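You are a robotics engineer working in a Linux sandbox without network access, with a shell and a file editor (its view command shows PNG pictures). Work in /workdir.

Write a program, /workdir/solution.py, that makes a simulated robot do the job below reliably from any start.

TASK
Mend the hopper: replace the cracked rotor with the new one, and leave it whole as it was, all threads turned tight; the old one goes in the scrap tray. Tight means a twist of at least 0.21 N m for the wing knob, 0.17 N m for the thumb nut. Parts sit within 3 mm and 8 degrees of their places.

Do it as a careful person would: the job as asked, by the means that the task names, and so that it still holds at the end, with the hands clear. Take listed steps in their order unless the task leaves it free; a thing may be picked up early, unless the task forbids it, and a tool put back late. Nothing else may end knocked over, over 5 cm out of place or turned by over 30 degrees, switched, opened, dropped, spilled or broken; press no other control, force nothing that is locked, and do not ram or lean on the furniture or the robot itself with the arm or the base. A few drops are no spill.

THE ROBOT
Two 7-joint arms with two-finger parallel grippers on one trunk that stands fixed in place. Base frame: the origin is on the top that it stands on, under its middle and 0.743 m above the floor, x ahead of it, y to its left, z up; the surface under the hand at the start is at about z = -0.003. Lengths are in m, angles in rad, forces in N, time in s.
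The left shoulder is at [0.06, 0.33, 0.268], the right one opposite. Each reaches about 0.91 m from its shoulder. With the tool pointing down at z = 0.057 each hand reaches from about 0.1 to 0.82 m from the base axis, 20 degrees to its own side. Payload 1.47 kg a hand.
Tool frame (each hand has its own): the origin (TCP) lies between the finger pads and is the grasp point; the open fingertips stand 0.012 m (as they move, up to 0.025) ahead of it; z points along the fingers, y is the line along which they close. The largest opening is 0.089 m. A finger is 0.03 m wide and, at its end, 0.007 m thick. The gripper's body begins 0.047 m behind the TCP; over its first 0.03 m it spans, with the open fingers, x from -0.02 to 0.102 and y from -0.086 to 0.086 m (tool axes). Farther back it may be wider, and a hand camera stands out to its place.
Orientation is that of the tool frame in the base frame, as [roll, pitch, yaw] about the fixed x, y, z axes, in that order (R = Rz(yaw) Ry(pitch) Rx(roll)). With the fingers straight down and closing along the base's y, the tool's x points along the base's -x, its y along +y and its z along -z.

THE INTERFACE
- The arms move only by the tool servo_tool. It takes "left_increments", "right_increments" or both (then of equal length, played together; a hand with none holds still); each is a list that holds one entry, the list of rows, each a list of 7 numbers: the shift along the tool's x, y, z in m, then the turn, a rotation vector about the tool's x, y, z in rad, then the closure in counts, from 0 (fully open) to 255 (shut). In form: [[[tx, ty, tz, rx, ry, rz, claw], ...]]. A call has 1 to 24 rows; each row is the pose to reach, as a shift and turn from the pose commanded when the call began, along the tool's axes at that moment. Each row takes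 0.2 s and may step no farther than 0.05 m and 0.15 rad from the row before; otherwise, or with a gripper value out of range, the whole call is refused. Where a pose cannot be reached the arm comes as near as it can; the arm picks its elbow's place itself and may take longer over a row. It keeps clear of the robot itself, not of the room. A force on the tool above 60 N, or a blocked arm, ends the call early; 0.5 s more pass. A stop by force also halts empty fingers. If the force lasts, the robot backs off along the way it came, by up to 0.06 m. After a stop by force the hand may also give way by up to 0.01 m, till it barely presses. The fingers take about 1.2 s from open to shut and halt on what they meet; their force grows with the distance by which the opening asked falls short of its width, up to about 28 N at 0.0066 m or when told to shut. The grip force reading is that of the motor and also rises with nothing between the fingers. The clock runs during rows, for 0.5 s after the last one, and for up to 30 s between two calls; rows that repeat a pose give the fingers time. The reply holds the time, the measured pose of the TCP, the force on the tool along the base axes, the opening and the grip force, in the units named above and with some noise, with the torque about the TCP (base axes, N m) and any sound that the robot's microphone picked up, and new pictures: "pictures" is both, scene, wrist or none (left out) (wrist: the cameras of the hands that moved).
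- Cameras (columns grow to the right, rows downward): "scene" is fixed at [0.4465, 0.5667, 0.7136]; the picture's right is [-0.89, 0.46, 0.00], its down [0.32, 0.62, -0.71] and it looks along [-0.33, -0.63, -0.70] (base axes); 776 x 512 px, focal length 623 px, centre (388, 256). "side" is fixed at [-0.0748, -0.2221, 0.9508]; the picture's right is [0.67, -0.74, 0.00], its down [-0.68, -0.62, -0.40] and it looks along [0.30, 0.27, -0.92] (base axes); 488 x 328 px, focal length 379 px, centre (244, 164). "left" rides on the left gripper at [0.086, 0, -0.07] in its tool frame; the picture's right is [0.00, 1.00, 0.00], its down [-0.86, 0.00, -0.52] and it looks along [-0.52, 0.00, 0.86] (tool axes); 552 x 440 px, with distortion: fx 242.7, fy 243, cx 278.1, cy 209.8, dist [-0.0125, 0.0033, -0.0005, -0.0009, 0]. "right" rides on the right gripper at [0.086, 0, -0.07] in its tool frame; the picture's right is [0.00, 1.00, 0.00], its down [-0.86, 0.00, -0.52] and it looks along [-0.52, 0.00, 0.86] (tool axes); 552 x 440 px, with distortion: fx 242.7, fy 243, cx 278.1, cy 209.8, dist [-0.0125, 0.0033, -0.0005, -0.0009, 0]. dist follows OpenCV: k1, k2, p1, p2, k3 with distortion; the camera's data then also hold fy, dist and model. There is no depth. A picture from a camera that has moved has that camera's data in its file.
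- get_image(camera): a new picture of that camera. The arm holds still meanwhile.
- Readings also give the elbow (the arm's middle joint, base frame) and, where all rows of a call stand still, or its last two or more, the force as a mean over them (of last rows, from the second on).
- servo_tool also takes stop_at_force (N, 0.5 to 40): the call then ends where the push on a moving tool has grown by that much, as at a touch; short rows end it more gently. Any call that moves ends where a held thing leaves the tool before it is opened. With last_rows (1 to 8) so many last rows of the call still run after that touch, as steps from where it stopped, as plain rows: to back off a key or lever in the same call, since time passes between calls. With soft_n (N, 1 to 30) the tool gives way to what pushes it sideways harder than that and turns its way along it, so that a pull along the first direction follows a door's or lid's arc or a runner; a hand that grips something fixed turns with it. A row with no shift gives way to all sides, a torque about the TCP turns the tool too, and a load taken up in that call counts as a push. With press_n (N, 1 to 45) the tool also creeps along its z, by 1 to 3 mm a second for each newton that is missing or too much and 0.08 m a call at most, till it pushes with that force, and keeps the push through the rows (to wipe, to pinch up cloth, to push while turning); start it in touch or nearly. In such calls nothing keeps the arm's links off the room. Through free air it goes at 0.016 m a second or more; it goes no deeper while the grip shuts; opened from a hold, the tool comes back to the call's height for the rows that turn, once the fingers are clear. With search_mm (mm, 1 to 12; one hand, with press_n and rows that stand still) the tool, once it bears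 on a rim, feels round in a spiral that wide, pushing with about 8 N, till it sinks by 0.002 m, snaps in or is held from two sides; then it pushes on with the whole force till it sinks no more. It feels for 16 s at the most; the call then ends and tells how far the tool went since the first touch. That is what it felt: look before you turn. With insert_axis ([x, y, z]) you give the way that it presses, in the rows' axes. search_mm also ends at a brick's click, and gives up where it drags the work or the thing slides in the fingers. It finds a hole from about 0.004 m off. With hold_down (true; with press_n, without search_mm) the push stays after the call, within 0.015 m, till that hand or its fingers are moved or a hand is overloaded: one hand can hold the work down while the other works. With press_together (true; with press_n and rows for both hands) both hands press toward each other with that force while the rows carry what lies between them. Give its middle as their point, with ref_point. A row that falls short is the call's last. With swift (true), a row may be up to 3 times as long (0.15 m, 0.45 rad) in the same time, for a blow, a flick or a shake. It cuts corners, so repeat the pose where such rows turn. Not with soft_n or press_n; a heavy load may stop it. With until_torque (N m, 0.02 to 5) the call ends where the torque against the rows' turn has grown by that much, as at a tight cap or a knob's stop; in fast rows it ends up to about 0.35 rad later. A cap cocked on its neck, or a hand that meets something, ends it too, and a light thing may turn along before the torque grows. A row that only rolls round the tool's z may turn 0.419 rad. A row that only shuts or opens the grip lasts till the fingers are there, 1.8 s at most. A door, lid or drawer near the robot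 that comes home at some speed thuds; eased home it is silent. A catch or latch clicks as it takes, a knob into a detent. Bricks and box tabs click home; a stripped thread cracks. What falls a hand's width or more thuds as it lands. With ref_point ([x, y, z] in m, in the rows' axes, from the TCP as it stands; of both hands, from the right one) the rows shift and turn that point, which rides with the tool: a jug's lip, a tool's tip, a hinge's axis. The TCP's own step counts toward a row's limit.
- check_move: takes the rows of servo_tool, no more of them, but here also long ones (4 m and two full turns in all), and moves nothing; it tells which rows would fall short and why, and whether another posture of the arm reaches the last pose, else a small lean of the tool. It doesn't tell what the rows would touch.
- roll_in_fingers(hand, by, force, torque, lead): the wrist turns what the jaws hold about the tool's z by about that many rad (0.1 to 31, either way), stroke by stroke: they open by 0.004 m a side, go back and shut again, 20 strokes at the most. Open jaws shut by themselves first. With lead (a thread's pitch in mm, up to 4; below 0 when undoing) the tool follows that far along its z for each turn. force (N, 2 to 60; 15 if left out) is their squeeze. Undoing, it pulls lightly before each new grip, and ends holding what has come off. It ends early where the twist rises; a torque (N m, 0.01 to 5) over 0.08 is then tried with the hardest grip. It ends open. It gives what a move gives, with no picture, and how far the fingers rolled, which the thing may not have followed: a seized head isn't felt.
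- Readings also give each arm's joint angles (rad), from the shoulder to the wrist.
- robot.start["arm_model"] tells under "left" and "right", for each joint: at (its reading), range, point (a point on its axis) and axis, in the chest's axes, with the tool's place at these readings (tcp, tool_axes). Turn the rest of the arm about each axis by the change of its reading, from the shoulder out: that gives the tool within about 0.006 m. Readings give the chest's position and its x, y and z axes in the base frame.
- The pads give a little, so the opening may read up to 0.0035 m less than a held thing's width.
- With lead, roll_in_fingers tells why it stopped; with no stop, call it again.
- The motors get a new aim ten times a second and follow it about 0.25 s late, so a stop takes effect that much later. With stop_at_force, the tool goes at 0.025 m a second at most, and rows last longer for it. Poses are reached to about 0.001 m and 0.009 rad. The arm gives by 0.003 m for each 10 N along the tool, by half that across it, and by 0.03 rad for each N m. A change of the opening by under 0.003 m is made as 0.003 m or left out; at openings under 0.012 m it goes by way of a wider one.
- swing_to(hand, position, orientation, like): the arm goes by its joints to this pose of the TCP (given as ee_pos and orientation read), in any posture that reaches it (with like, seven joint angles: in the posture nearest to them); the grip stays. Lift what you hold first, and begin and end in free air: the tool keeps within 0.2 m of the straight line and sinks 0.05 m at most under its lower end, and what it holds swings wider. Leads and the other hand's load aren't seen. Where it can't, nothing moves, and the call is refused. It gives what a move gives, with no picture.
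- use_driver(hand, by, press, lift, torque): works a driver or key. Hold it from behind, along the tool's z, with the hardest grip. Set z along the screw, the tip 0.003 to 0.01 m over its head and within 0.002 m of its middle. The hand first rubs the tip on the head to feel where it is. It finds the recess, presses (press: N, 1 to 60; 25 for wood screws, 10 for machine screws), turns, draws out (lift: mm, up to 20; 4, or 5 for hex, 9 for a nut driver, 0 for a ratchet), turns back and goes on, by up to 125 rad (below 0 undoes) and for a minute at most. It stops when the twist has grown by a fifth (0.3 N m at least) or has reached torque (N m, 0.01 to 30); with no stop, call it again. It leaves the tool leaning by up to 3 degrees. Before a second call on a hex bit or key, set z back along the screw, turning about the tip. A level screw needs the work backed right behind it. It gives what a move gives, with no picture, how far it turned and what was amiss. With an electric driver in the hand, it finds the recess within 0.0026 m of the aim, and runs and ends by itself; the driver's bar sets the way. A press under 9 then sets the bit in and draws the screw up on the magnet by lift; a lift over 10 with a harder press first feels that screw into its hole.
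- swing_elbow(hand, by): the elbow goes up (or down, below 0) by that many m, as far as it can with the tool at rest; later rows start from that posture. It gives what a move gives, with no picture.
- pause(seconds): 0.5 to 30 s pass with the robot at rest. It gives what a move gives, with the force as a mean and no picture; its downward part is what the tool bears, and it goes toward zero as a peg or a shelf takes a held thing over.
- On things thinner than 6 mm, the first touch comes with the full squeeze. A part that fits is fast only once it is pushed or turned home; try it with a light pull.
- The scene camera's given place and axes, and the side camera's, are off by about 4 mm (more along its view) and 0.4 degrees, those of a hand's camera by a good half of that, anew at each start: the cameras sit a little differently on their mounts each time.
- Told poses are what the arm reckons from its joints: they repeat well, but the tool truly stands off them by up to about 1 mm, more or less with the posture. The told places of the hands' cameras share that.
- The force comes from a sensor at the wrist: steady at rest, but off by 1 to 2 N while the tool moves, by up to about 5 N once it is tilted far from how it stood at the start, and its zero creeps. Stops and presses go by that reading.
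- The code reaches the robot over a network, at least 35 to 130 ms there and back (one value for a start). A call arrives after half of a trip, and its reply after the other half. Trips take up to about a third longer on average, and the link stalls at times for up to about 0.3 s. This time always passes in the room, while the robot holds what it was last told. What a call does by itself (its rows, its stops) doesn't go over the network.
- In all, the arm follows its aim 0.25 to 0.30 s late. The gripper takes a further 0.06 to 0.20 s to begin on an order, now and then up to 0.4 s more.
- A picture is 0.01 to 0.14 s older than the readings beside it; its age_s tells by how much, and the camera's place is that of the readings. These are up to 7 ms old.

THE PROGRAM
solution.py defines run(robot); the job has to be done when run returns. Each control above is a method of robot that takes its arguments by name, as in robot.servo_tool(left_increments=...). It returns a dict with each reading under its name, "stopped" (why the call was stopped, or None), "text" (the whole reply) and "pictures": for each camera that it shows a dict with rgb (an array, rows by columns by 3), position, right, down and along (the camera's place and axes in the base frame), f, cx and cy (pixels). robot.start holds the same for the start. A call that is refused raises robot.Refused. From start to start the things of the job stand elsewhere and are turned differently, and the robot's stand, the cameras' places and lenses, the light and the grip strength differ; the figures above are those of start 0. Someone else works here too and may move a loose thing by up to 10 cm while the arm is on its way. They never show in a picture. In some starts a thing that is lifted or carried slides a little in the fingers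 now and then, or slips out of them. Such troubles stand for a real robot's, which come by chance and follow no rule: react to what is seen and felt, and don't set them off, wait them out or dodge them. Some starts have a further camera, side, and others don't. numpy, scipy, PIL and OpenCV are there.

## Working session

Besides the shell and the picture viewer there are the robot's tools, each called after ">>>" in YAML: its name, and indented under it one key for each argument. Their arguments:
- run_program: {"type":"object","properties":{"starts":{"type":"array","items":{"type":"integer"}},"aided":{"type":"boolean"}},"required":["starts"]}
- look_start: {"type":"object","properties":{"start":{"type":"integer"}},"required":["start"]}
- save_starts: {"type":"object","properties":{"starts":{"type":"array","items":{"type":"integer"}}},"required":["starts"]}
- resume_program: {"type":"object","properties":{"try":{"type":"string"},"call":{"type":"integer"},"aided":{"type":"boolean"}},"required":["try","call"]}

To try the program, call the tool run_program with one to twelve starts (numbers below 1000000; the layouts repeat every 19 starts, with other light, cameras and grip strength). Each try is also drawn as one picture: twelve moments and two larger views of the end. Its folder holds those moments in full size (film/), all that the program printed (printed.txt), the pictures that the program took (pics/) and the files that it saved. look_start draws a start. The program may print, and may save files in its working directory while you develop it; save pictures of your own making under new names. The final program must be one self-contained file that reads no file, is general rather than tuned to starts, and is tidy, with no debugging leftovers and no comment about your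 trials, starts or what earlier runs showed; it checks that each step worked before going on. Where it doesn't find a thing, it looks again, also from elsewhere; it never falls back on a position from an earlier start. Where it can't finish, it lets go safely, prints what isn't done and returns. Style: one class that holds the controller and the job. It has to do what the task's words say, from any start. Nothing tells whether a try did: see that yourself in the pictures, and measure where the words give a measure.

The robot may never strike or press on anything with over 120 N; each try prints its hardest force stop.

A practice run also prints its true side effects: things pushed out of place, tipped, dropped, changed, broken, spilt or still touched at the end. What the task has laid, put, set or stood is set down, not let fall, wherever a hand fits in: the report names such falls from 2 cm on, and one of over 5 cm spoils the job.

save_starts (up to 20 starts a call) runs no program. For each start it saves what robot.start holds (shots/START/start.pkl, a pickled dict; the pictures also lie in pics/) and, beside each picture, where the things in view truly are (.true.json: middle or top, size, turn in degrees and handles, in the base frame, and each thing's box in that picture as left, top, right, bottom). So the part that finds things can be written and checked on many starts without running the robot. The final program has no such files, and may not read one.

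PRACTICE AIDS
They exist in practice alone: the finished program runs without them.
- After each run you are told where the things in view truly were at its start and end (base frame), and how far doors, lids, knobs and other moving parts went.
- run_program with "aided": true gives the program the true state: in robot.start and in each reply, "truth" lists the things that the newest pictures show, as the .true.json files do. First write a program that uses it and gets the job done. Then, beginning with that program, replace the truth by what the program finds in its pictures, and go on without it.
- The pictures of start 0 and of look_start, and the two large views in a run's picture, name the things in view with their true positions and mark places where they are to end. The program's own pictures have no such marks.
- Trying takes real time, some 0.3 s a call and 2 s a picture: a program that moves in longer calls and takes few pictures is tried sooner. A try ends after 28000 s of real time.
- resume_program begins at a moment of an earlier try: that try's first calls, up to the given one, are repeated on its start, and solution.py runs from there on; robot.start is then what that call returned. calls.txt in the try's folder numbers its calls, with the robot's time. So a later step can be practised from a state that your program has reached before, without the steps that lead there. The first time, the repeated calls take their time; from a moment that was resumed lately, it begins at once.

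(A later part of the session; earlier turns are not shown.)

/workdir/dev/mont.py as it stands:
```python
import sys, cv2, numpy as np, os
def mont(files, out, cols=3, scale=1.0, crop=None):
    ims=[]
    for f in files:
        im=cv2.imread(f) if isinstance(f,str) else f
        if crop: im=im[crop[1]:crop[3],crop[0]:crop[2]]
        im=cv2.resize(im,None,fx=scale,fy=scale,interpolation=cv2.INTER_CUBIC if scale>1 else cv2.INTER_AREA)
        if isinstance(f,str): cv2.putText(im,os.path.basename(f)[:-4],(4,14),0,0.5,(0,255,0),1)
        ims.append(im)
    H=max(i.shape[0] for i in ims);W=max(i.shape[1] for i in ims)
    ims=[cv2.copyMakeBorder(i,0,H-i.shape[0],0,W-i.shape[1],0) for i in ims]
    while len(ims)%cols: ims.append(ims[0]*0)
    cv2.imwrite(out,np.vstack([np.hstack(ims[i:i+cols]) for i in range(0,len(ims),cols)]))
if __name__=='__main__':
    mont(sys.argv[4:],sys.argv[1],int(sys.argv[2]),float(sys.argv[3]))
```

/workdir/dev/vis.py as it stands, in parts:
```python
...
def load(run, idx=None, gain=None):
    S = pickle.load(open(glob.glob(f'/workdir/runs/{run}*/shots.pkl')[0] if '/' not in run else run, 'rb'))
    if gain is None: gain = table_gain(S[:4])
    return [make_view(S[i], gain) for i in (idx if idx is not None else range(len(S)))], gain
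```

View /tmp/m.png

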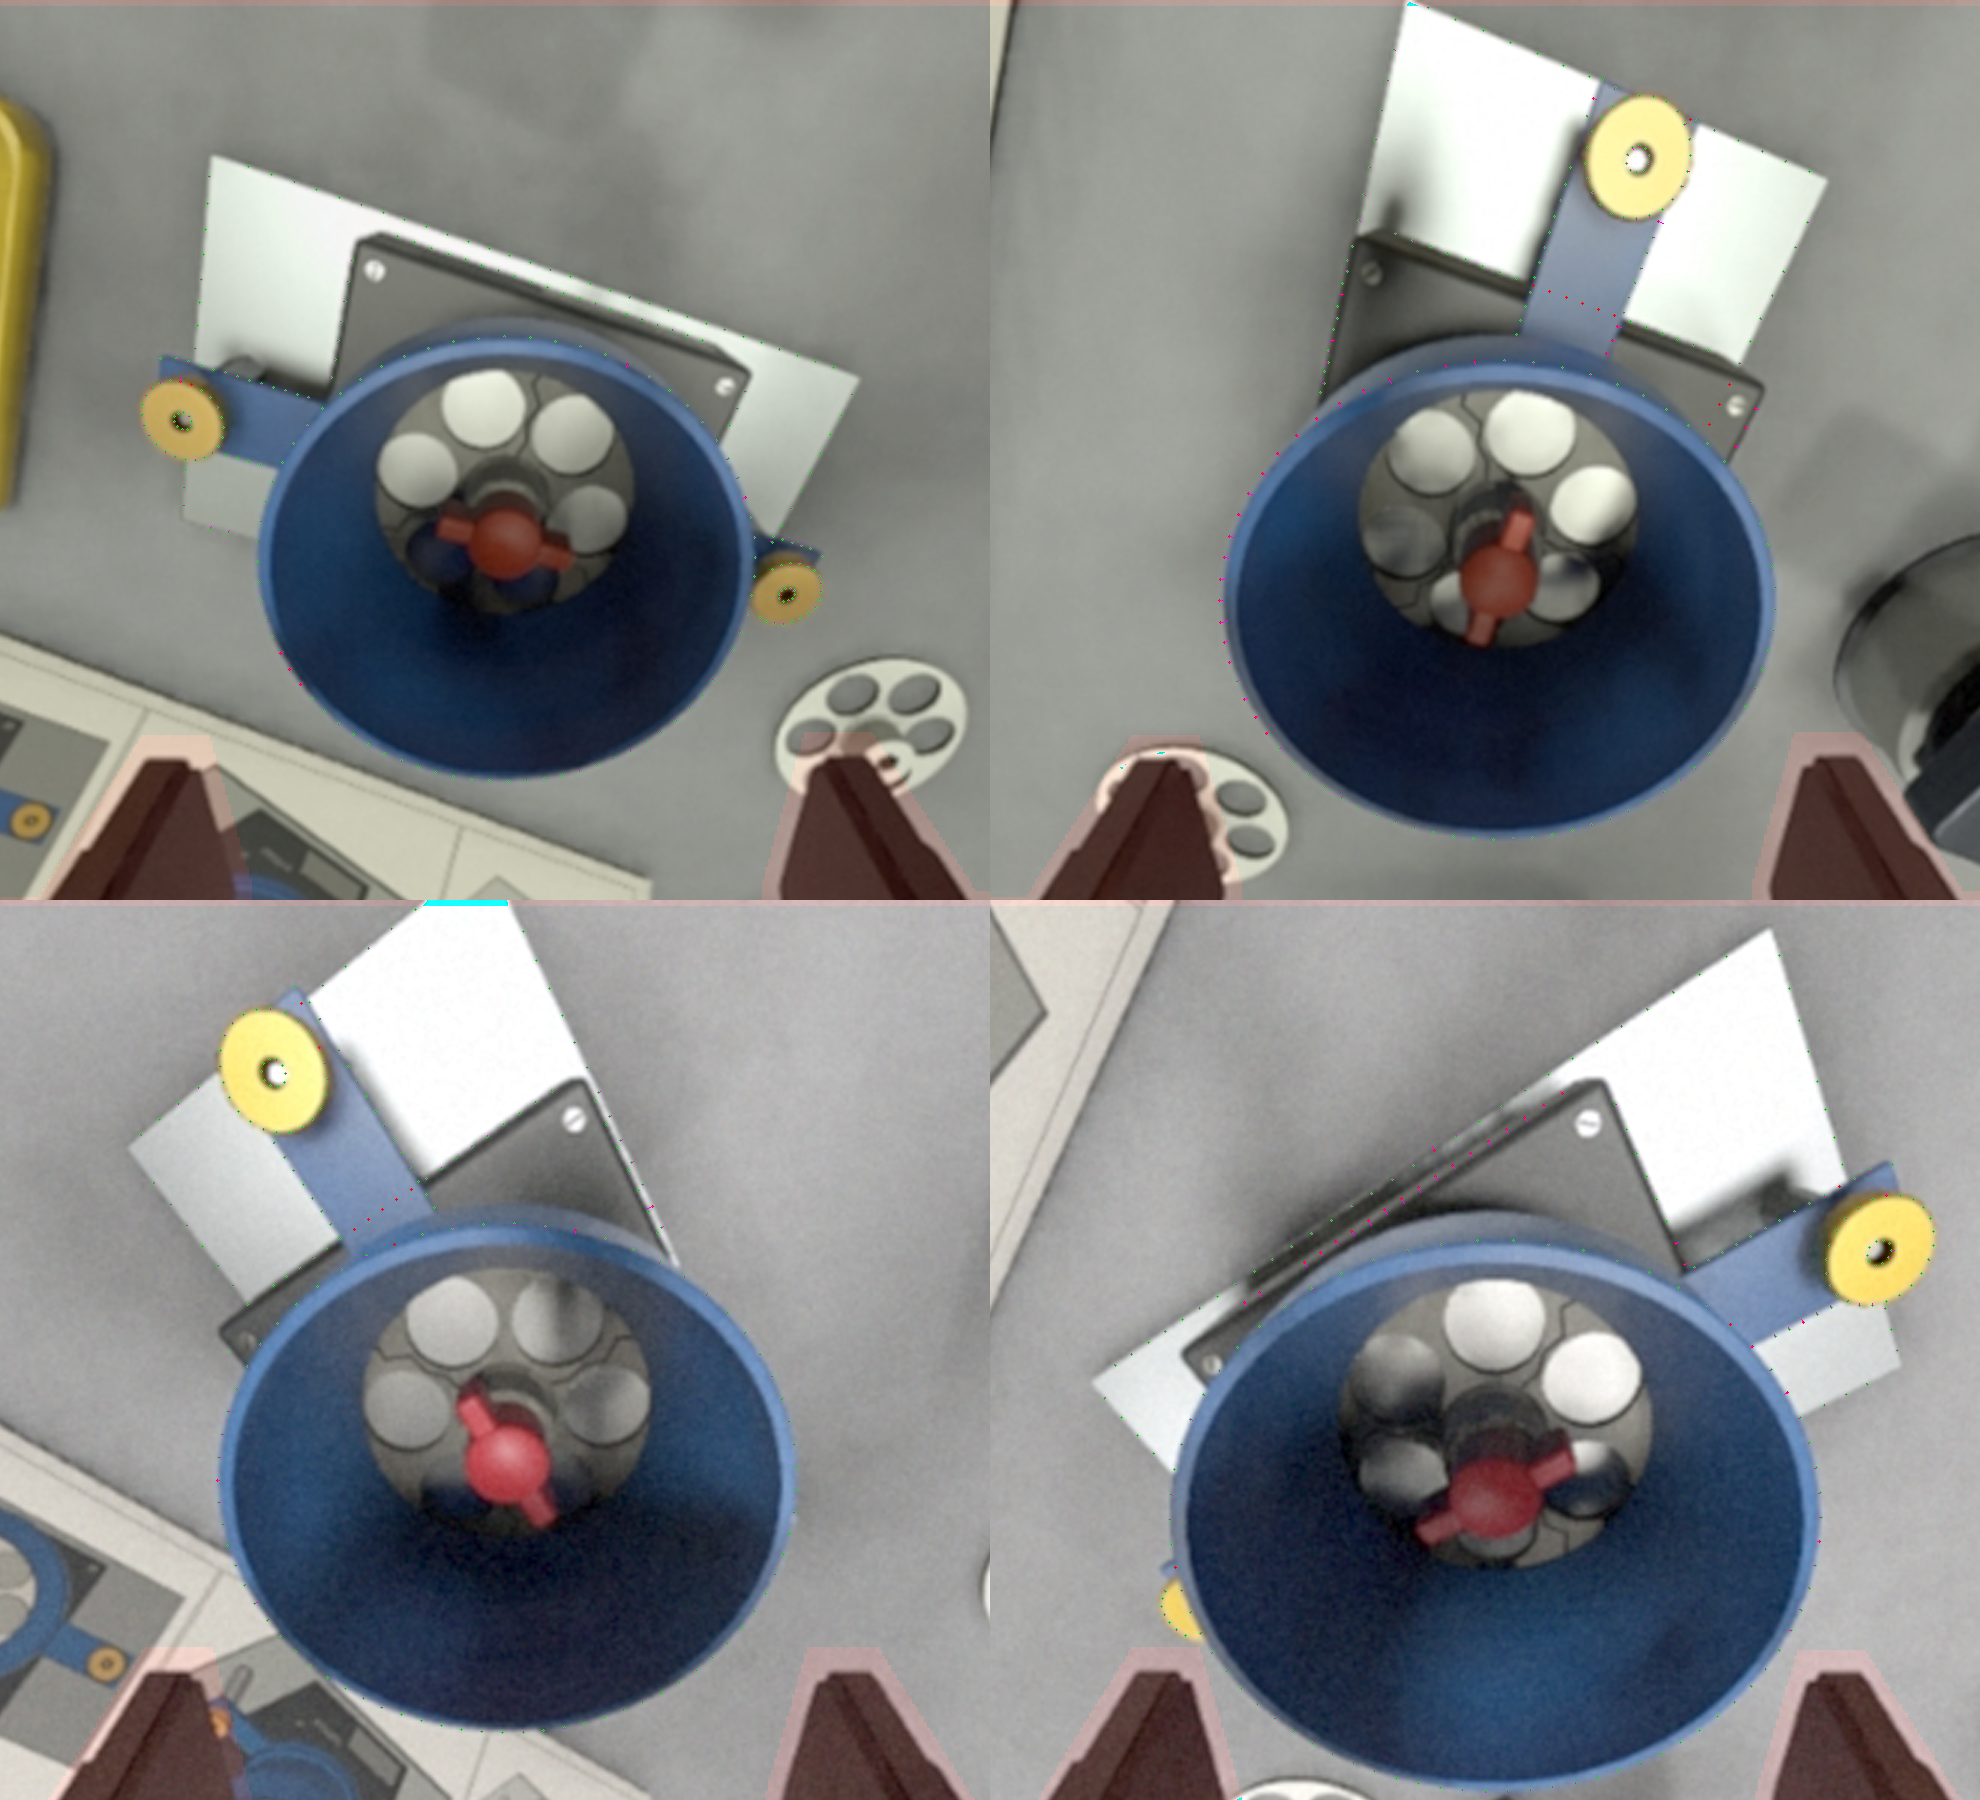

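```bash
cd /workdir; sed -i 's/D = dict(stud=.095,.*/D = dict(stud=.0955, rim_r=.059, rim_z=.1198, nut_r=.01127, nut_z=.0673, hole_r=.0026, ear_w=.0119, ear_l=.1074, ear_z=.0537, box_x=.0602, box_y=.0579, box_z=.049, plate_x=.1135, plate_y=.063, plate_z=.007)/' dev/cal1.py; python dev/cal1.py; cat > /tmp/t.py <<'E'
import pickle,glob
for r in ('010','011','012','014','016','017','018'):
    S=pickle.load(open(glob.glob(f'/workdir/runs/{r}*/shots.pkl')[0],'rb'))
    print(r,[(i,s['tag'],round(s['prev'].get(s['cam']+'_ee_pos',[0,0,0])[2],3)) for i,s in enumerate(S)])
E
python /tmp/t.py
```

```text
0 [216. 222. 204.] q=0.83 0.83 dxy [-0.1 -0.2] ds 0.9971 cal [-0.6  1.1  1.1] [-0.11  0.07  0.21]
1 [290. 272. 230.] q=0.83 0.84 dxy [ 0.2 -0.4] ds 0.9991 cal [-0.9 -0.   1.1] [-0.25 -0.11 -0.14]
2 [290. 276. 262.] q=0.84 0.86 dxy [ 0.6 -0.5] ds 1.0061 cal [ 1.4 -0.6 -2.7] [ 0.06 -0.07  0.1 ]
3 [228. 234. 222.] q=0.86 0.87 dxy [-0.2  0.8] ds 0.9997 cal [-2.3 -0.3 -3. ] [-0.04  0.05 -0.16]
4 [224. 226. 198.] q=0.84 0.85 dxy [-0.   0.6] ds 1.0005 cal [ 1.2 -0.1 -0.8] [ 0.14  0.02 -0.29]
5 [312. 296. 266.] q=0.86 0.86 dxy [0.4 1.2] ds 1.0009 cal [-1.3  2.9 -0.1] [0.01 0.07 0.05]
6 [300. 310. 300.] q=0.88 0.89 dxy [0.9 0.2] ds 1.0015 cal [1.1 2.2 1.5] [ 0.08  0.02 -0.14]
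7 [266. 266. 254.] q=0.84 0.84 dxy [0.4 0.3] ds 0.9995 cal [-1.4 -0.4  1.3] [ 0.02  0.11 -0.05]
8 [272. 272. 262.] q=0.85 0.84 dxy [-0.7 -1.4] ds 1.0024 cal [1.2 3.5 3.4] [-0.41 -0.04 -0.08]
9 [228. 216. 212.] q=0.90 0.91 dxy [-0.4 -0.4] ds 0.9999 cal [ 0.3  0.4 -3. ] [-0.29 -0.06 -0.09]
10 [252. 236. 204.] q=0.83 0.83 dxy [0.5 0.1] ds 0.9999 cal [-2.8  0.1  2.3] [-0.3  -0.14  0.19]
11 [308. 296. 284.] q=0.82 0.83 dxy [-0.3 -0.5] ds 0.9996 cal [ 1.5  0.8 -3.8] [0.09 0.08 0.08]
stud 95.5 0.0; rim_r 59.12 0.07; rim_z 119.8 0.0; nut_r 11.24 0.08; nut_z 67.3 0.0; hole_r 2.57 0.16; ear_w 11.91 0.1; ear_l 107.4 0.22; ear_z 54.28 0.33; box_x 60.24 0.16; box_y 57.91 0.16; box_z 49.05 0.48; plate_x 113.49 0.11; plate_y 63.02 0.12; plate_z 6.84 0.22; 010 [(0, 'nut held', 0.135), (1, 'put', 0.027), (2, 'put5', 0.077), (3, 'over nut A', 0.171), (4, 'nut A held', 0.17), (5, 'put', 0.026), (6, 'put5', 0.076), (7, 'bowl no nuts', 0.16), (8, 'bowl no nuts', 0.161), (9, 'bowl no nuts', 0.16), (10, 'bowl no nuts', 0.159), (11, 'rim', 0.171), (12, 'rim', 0.125), (13, 'rim', 0.124), (14, 'bowl lifted', 0.142), (15, 'bowl lifted', 0.183)]
011 [(0, 'put', 0.075), (1, 'put5', 0.125), (2, 'bowl on table', 0.17), (3, 'no bowl', 0.201), (4, 'no bowl', 0.141), (5, 'no bowl', 0.139), (6, 'knob', 0.099), (7, 'knob', 0.099), (8, 'knob', 0.099), (9, 'knob held', 0.103), (10, 'knob held', 0.149)]
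012 [(0, 'knob held', 0.121), (1, 'knob held', 0.15), (2, 'put', 0.026), (3, 'put5', 0.075), (4, 'old rotor', 0.14), (5, 'old rotor', 0.14), (6, 'old rotor', 0.14), (7, 'old rotor', 0.111), (8, 'old rotor', 0.079), (9, 'old rotor', 0.078), (10, 'old held', 0.151), (11, 'put', 0.033), (12, 'put5', 0.083), (13, 'bare', 0.139), (14, 'bare', 0.14), (15, 'bare', 0.14), (16, 'bare', 0.11)]
014 [(0, 'new rotor', 0.102), (1, 'new rotor', 0.1), (2, 'new rotor', 0.1), (3, 'new rotor', 0.029), (4, 'new rotor', 0.029), (5, 'new held', 0.149), (6, 'new over', 0.113), (7, 'new on', 0.079), (8, 'new on', 0.14)]
016 [(0, 'knob table', 0.119), (1, 'knob table', 0.06), (2, 'knob grip', 0.026), (3, 'knob held', 0.129), (4, 'knob on', 0.151)]
017 [(0, 'bowl table', 0.13), (1, 'bowl table', 0.075), (2, 'bowl grip', 0.075), (3, 'bowl held', 0.18), (4, 'bowl over', 0.18), (5, 'bowl over', 0.145), (6, 'search 0 0 0', 0.124), (7, 'search 2 0 0', 0.124), (8, 'search 0 -2 0', 0.124), (9, 'search 0 0 1.5', 0.124), (10, 'search 1.5 1.5 -1', 0.124), (11, 'search 0 0 0', 0.124), (12, 'bowl on', 0.17)]
018 [(0, 'nut table', 0.08), (1, 'nut table', 0.026), (2, 'nut grip', 0.026), (3, 'nut held', 0.12), (4, 'nut over', 0.119), (5, 'nut over', 0.097)]
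```

```bash
cd /workdir; cat > dev/pick.py <<'E'
import sys; sys.path.insert(0,'/workdir/dev')
from mont import mont
import pickle,cv2,numpy as np,glob
cols=int(sys.argv[1]); sc=float(sys.argv[2]); x0,y0,x1,y1=map(int,sys.argv[3].split(','))
ims=[]
for a in sys.argv[4:]:
    r,idx=a.split(':'); S=pickle.load(open(sorted(glob.glob(f'/workdir/runs/{r}*/shots.pkl'))[0],'rb'))
    for i in idx.split(','):
        im=S[int(i)]['rgb'][y0:y1,x0:x1,::-1].copy(); im=(255*(im/255.)**0.7).astype(np.uint8); cv2.putText(im,f"{r}:{i}",(2,10),0,0.35,(0,255,0),1); ims.append(im)
mont(ims,'/tmp/m.png',cols,sc)
E
python dev/pick.py 4 1.5 110,0,440,330 010:0,2,7,15 011:1,3,4,6 012:1,3,4,10 012:13,14,16,8
```

```text
(no output)
```

View /tmp/m.png

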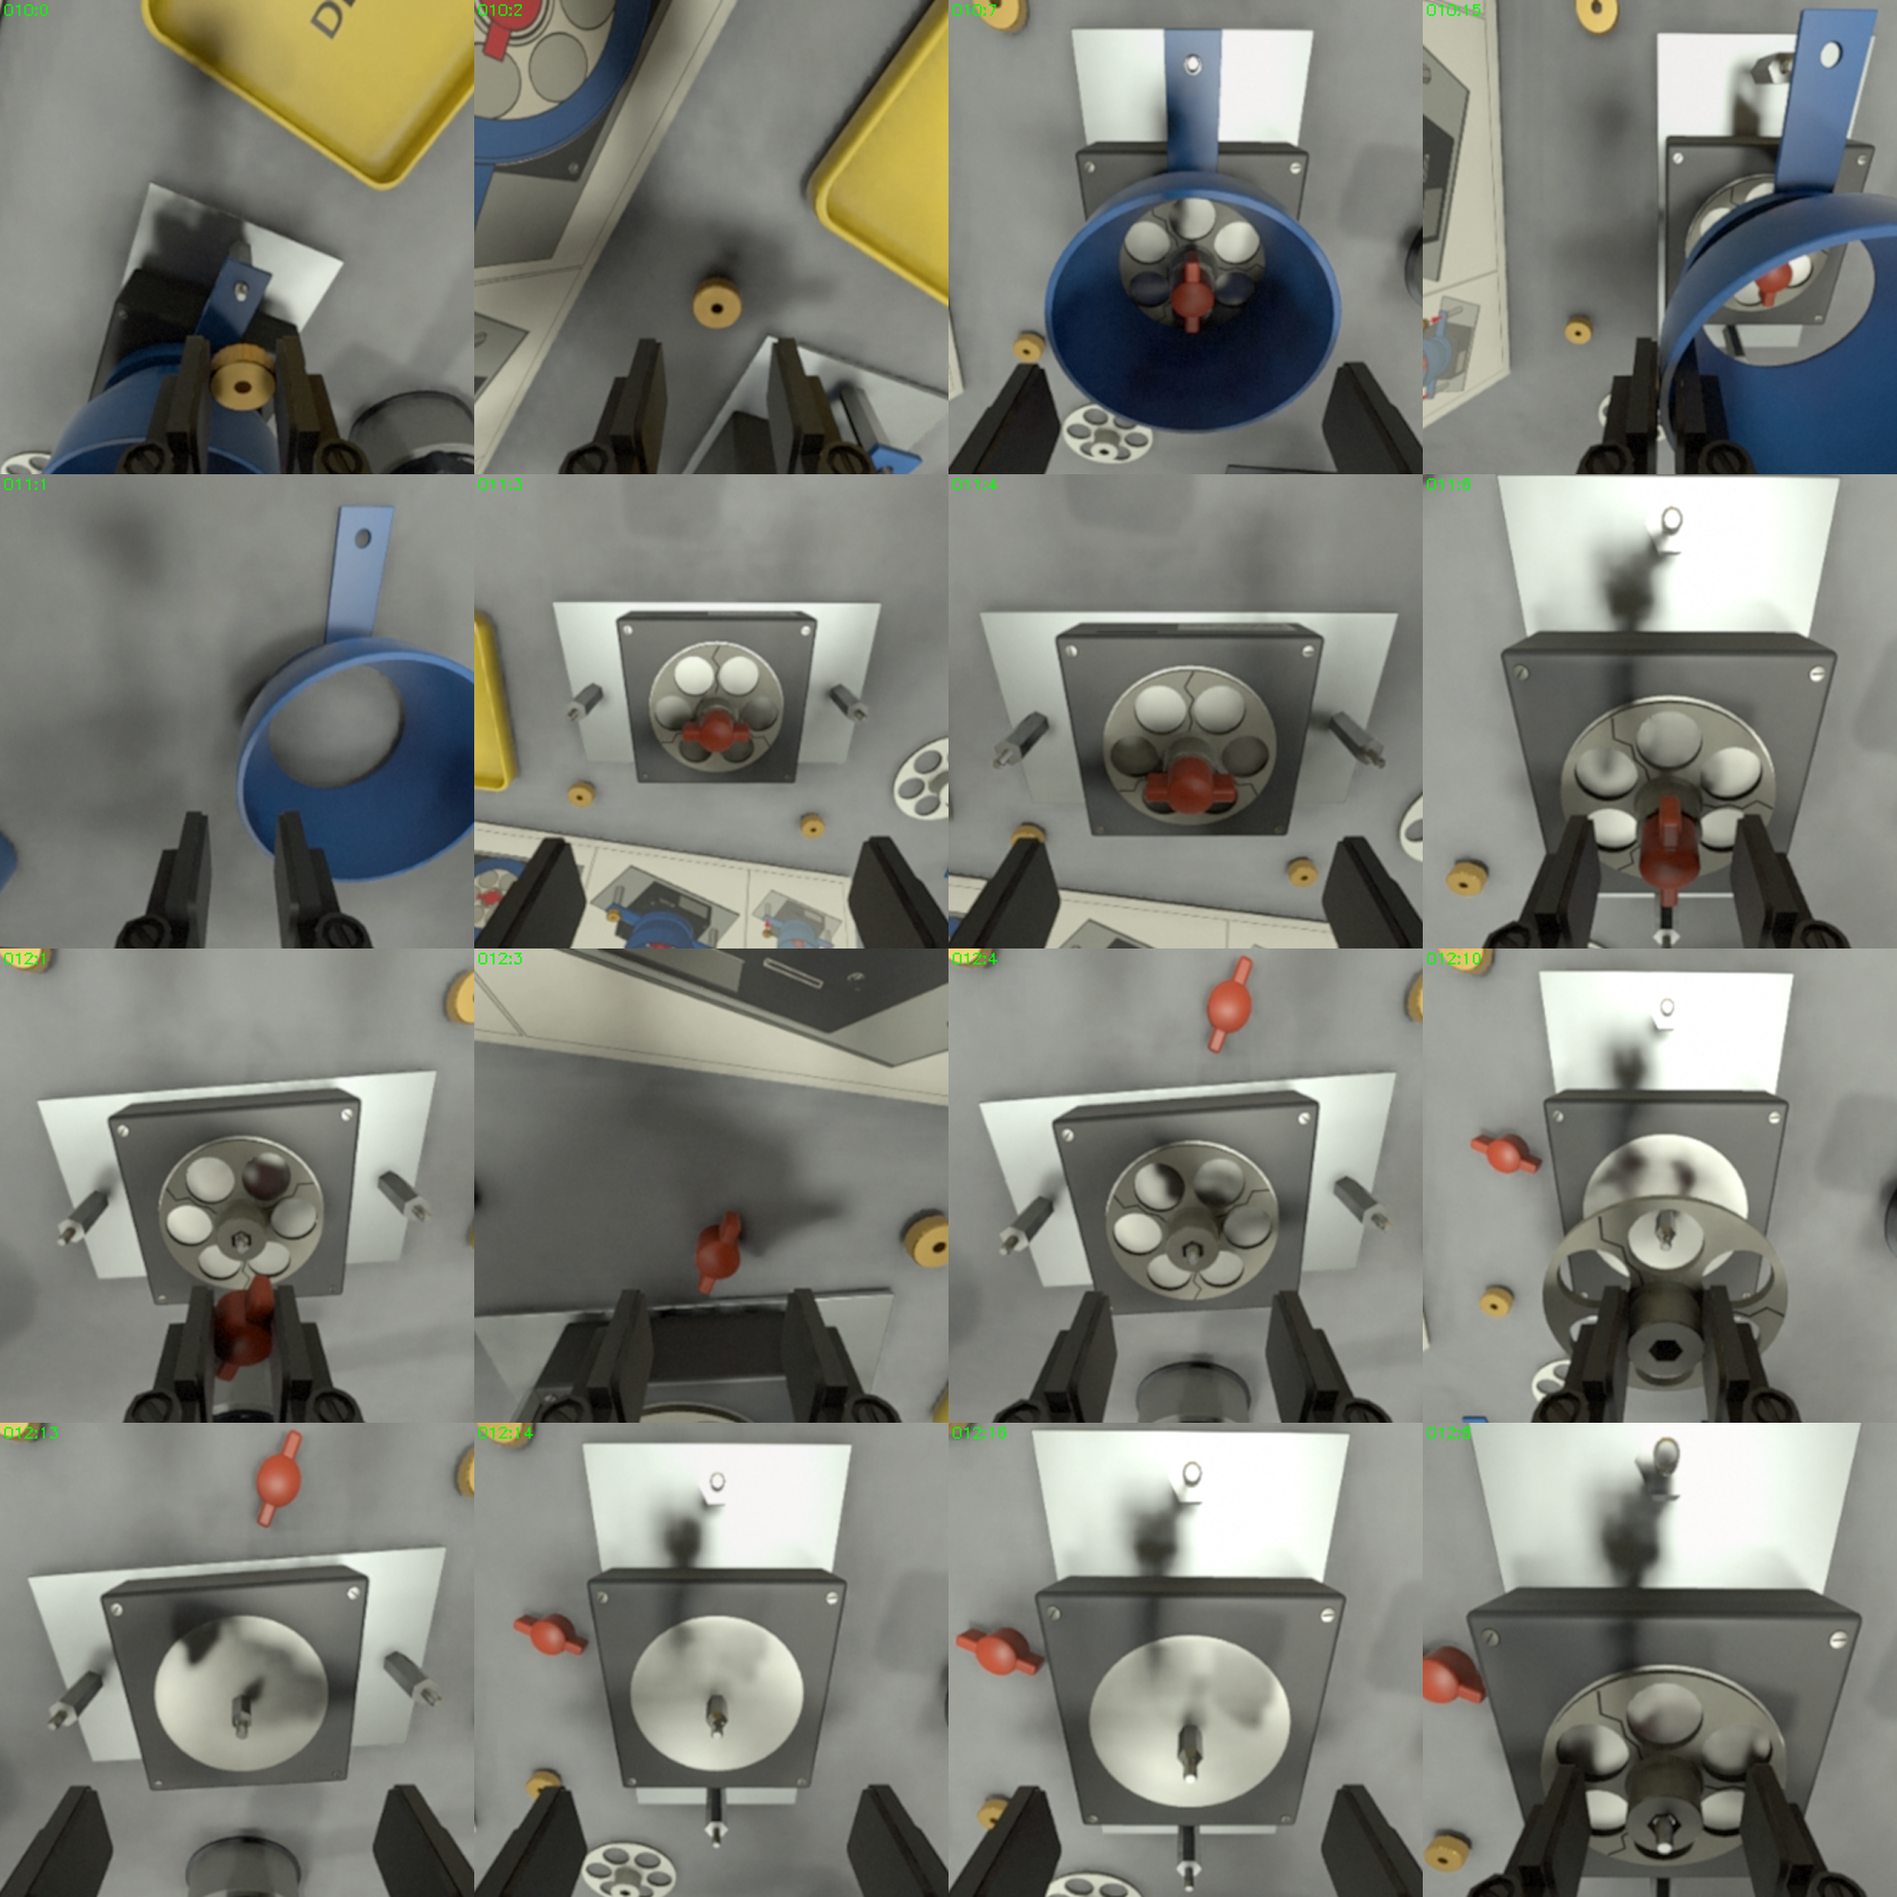

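```bash
cd /workdir; python dev/pick.py 4 1.45 110,20,440,350 014:0,3,5,6 016:0,1,2,3 017:0,2,4,5 018:0,2,4,5
```

```text
(no output)
```

View /tmp/m.png

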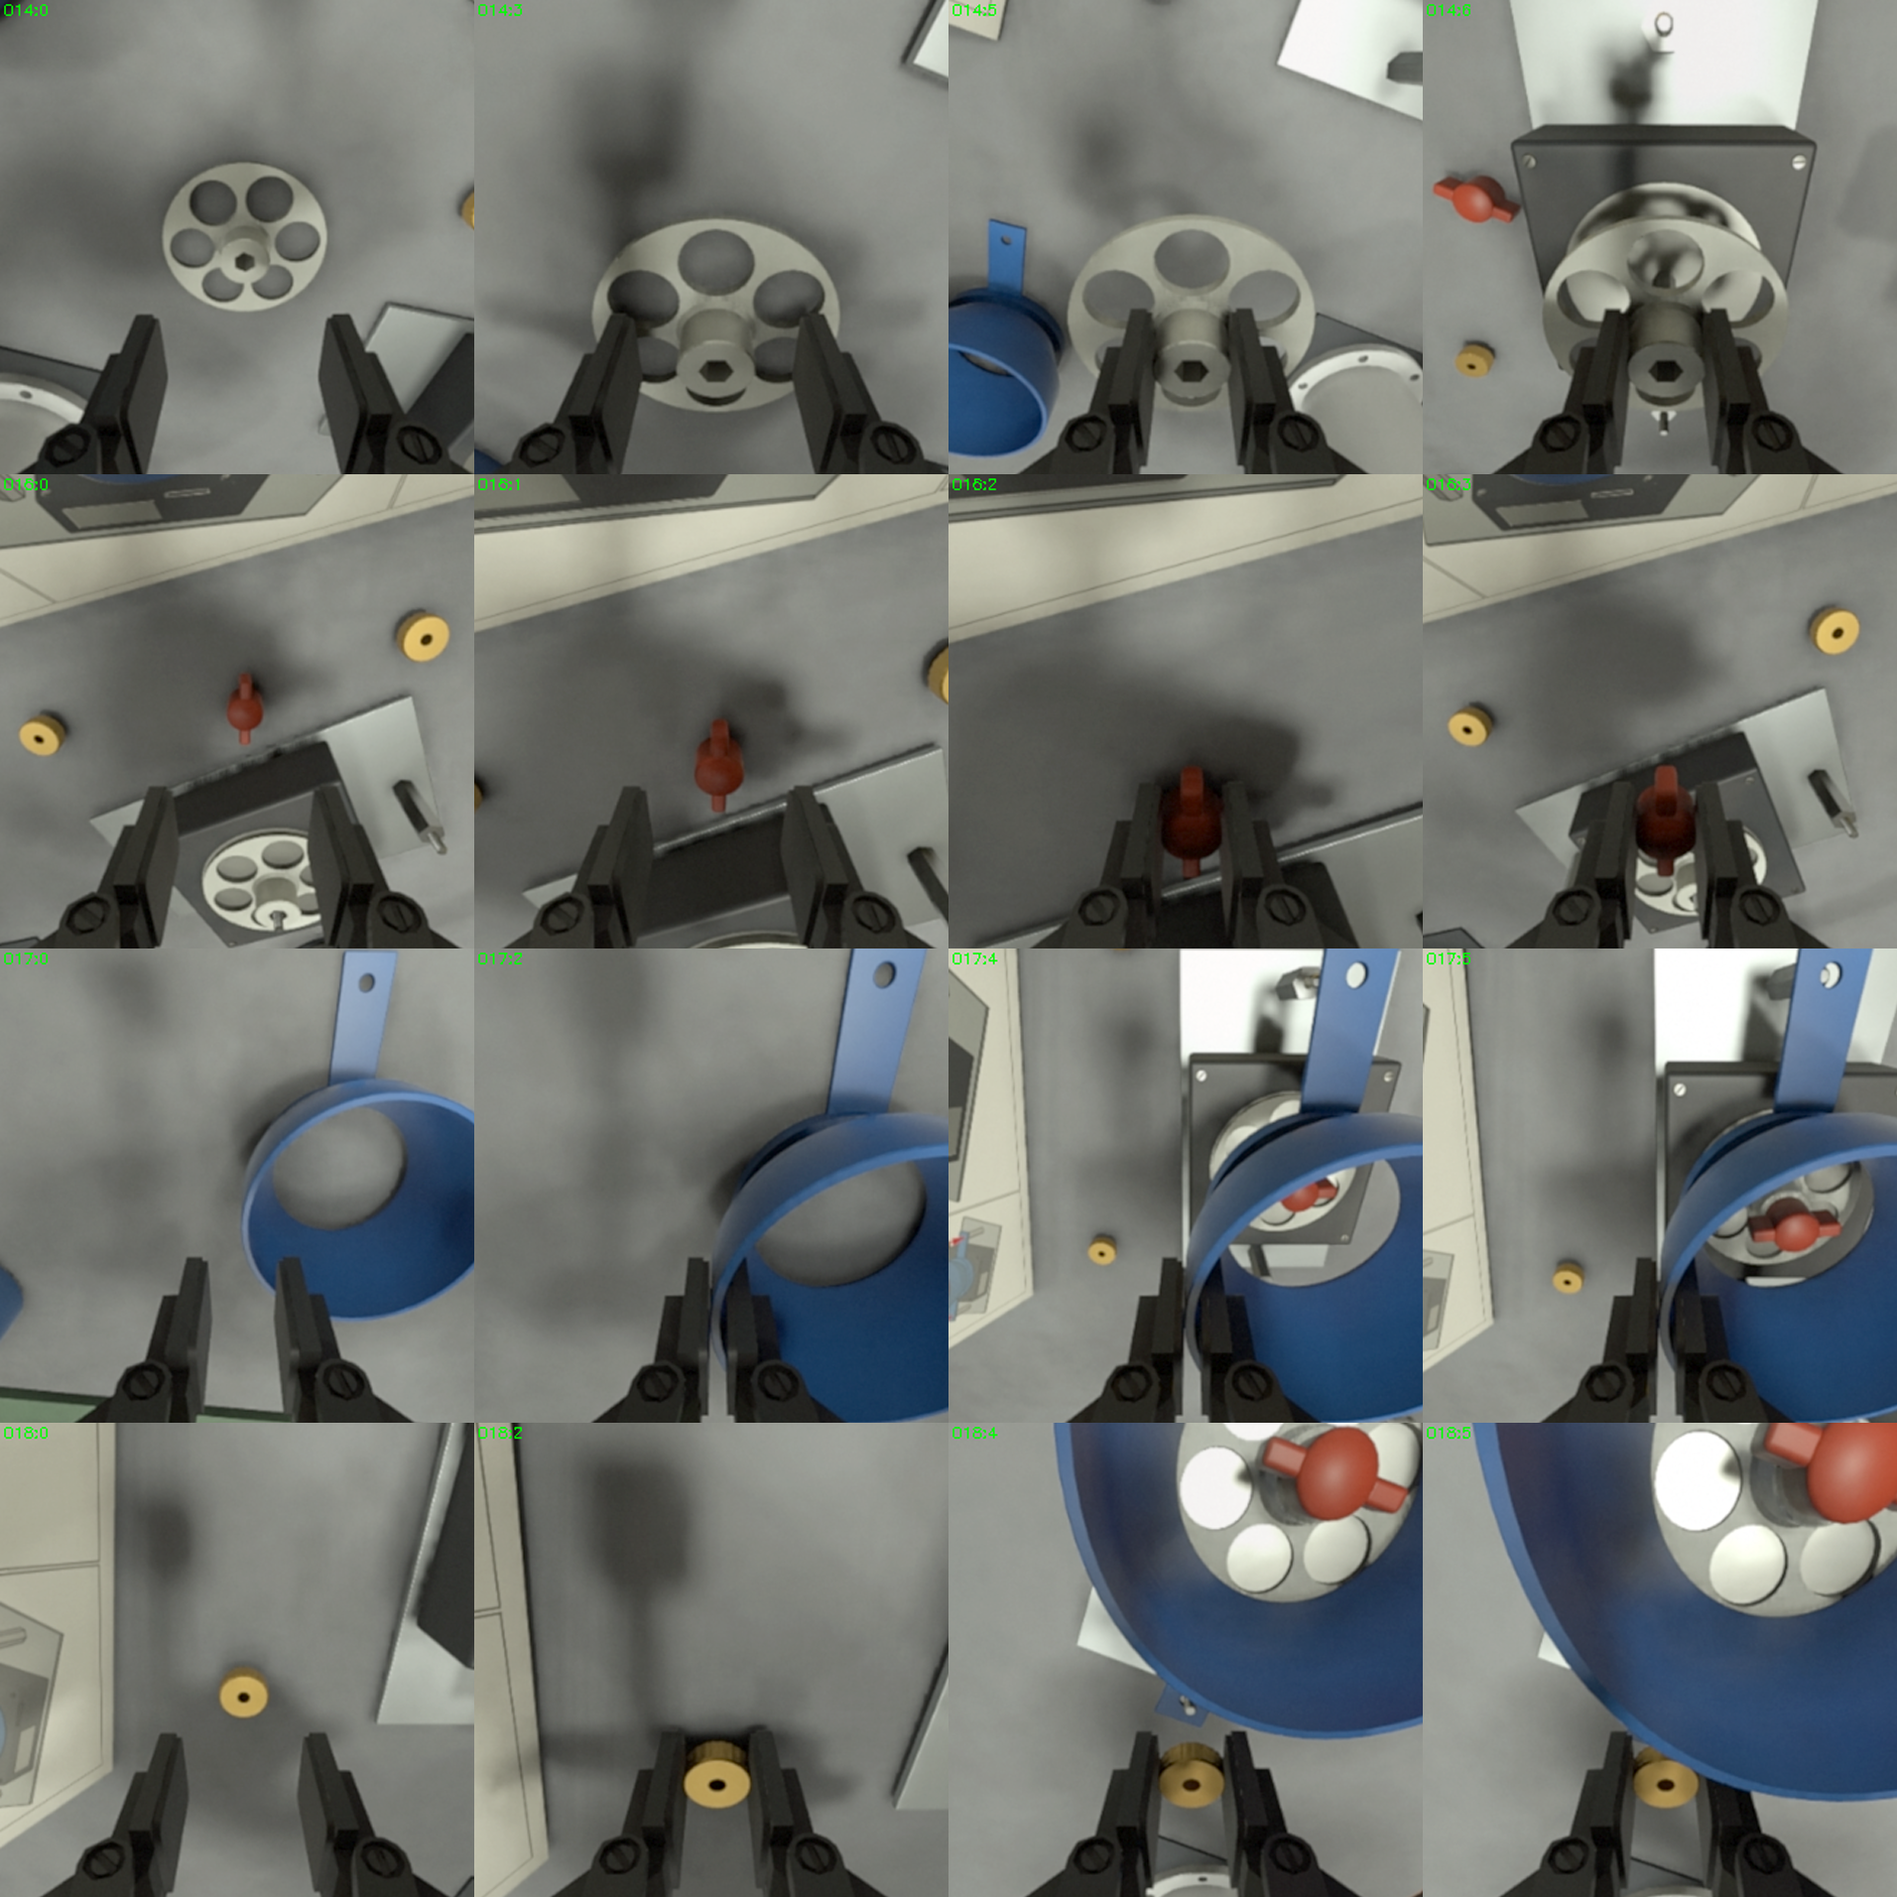

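```bash
cd /workdir; grep -l check_move dev/e*.py; grep -h -i -E "fall short|would|all rows|reach" runs/00[2-9]*/printed.txt runs/01*/printed.txt runs/020*/printed.txt | cut -c1-330 | awk '!s[substr($0,1,60)]++' | head -14; echo; cat dev/e16.py | head -70; grep -c . runs/018*/printed.txt
```

```text
dev/e17.py
dev/e2.py
check [0.3, 0.15000000000000002, 0.03] {'stopped': None, 'every row is in reach': '', 'pictures': {}}
    every row is in reach
check [0.268, 0.17400000000000002, 0.03] {'stopped': None, 'every row is in reach': '', 'pictures': {}}
check [0.252, 0.18600000000000003, 0.03] {'stopped': None, 'every row is in reach': '', 'pictures': {}}
check [0.23600000000000002, 0.198, 0.03] {'stopped': None, 'every row is in reach': '', 'pictures': {}}
check [0.22000000000000003, 0.21000000000000002, 0.03] {'stopped': None, 'every row is in reach': '', 'pictures': {}}
check [0.188, 0.234, 0.03] {'stopped': None, 'left hand would fall short': "row 1 (row 1: the arm would meet the robot's body; short by 0.028 m and 0.105 rad; no clear posture reaches the last pose from here; it does with the tool turned by [-0.052, 0.262, 0.0] rad about the base axes)", 'pictures': {}}
    left hand would fall short: row 1 (row 1: the arm would meet the robot's body; short by 0.028 m and 0.105 rad; no clear posture reaches the last pose from here; it does with the tool turned by [-0.052, 0.262, 0.0] rad about the base axes)
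check [0.156, 0.258, 0.03] {'stopped': None, 'left hand would fall short': 'row 1 (row 1: joint 2, 4 at its end (1 is at the shoulder); short by 0.061 m and 0.209 rad; no clear posture reaches the last pose from here)', 'pictures': {}}
    left hand would fall short: row 1 (row 1: joint 2, 4 at its end (1 is at the shoulder); short by 0.061 m and 0.209 rad; no clear posture reaches the last pose from here)
check [0.2, 0.36, 0.03] {'stopped': None, 'left hand would fall short': "row 1 (row 1: the arm would meet the robot's body; short by 0.112 m and 0.0 rad; no clear posture reaches the last pose from here; it does with the tool turned by [0.0, 0.262, 0.0] rad about the base axes)", 'pictures': {}}
check [0.18, 0.36, 0.03] {'stopped': None, 'left hand would fall short': "row 1 (row 1: the arm would meet the robot's body; short by 0.116 m and 0.0 rad; no clear posture reaches the last pose from here)", 'pictures': {}}
[0.16, 0, 0.25] every row is in reach
[0.16, 0, 0.08] every row is in reach

def run(robot):
    b = B2(robot); h = 'left'; b.claw[h] = 150
    Y = np.radians(97); p = np.array([0.331, 0.12])
    b.move(h, [*p, 0.17], down(Y), claw=140); b.move(h, [*p, 0.08], down(Y)); b.snap(h, 'nut table')
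    b.move(h, [*p, 0.026], step=0.01, stop_at_force=3); b.sh(); b.snap(h, 'nut table'); b.grip(h, 255); b.sh(); b.snap(h, 'nut grip')
    b.move(h, [*p, 0.12]); b.snap(h, 'nut held')
    c = np.array([0.1993, 0.1068]); R = down(Y + 0.4)
    b.move(h, [*c, 0.12], R); b.snap(h, 'nut over'); b.move(h, [*c, 0.097], R); b.snap(h, 'nut over'); b.sh(); print(b.T('thumb nut'))
    for dx, dy in ((0, 0), (2, 0), (0, -2), (-1.5, 1.5), (0, 0)):
        q = c + [dx / 1000, dy / 1000]
        b.move(h, [*q, 0.097], R); b.move(h, [*q, 0.097], R)
        b.move(h, [*q, 0.075], R, step=0.002, stop_at_force=2); b.sh((dx, dy))
        if b.pos(h)[2] > 0.0865:
            b.servo(h, [[0, 0, 0, 0, 0, 0, 255]] * 2, press_n=3, search_mm=3); b.sh('   ')
        print('     ', b.T('thumb nut', 'hopper base'))
    b.servo(h, [[0, 0, 0.0003, 0, 0, 0.4, 255], [0, 0, 0.0006, 0, 0, 0.8, 255]]); b.sh('turn'); b.claw[h] = 255
    b.servo(h, [[0, 0, -0.001 * i, 0, 0, 0, 255] for i in range(1, 5)], stop_at_force=3); b.sh('pull')
    for k in range(22):
        rows = []
        for i in range(4):
            z = 0.00011 * i
            rows += [[0, 0, z, 0, 0, -0.01, 172], [0, 0, z, 0, 0, -0.41, 172], [0, 0, z, 0, 0, -0.82, 172], [0, 0, z, 0, 0, -0.81, 200],
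                     [0, 0, z, 0, 0, -0.41, 200], [0, 0, z + 0.00011, 0, 0, 0, 200]]
        b.servo(h, rows); b.sh(k); b.claw[h] = 200
        if k > 11: print('     ', b.T('thumb nut'))
        if k > 16: break
    for j in range(3):
        b.servo(h, [[0, 0, 0, 0, 0, -0.01, 172], [0, 0, 0, 0, 0, -0.41, 172], [0, 0, 0, 0, 0, -0.82, 172], [0, 0, 0, 0, 0, -0.82, 255]]); b.sh('grip')
        L = []
        for k in range(20):
            b.servo(h, [[0, 0, 0, 0, 0, 0.04, 255]]); L.append(b.r[h + '_torque'][2])
        print(L); print('     ', b.T('thumb nut', 'hopper base'))
    b.grip(h, 160); b.move(h, [*c, 0.16]); b.dump()
54
```

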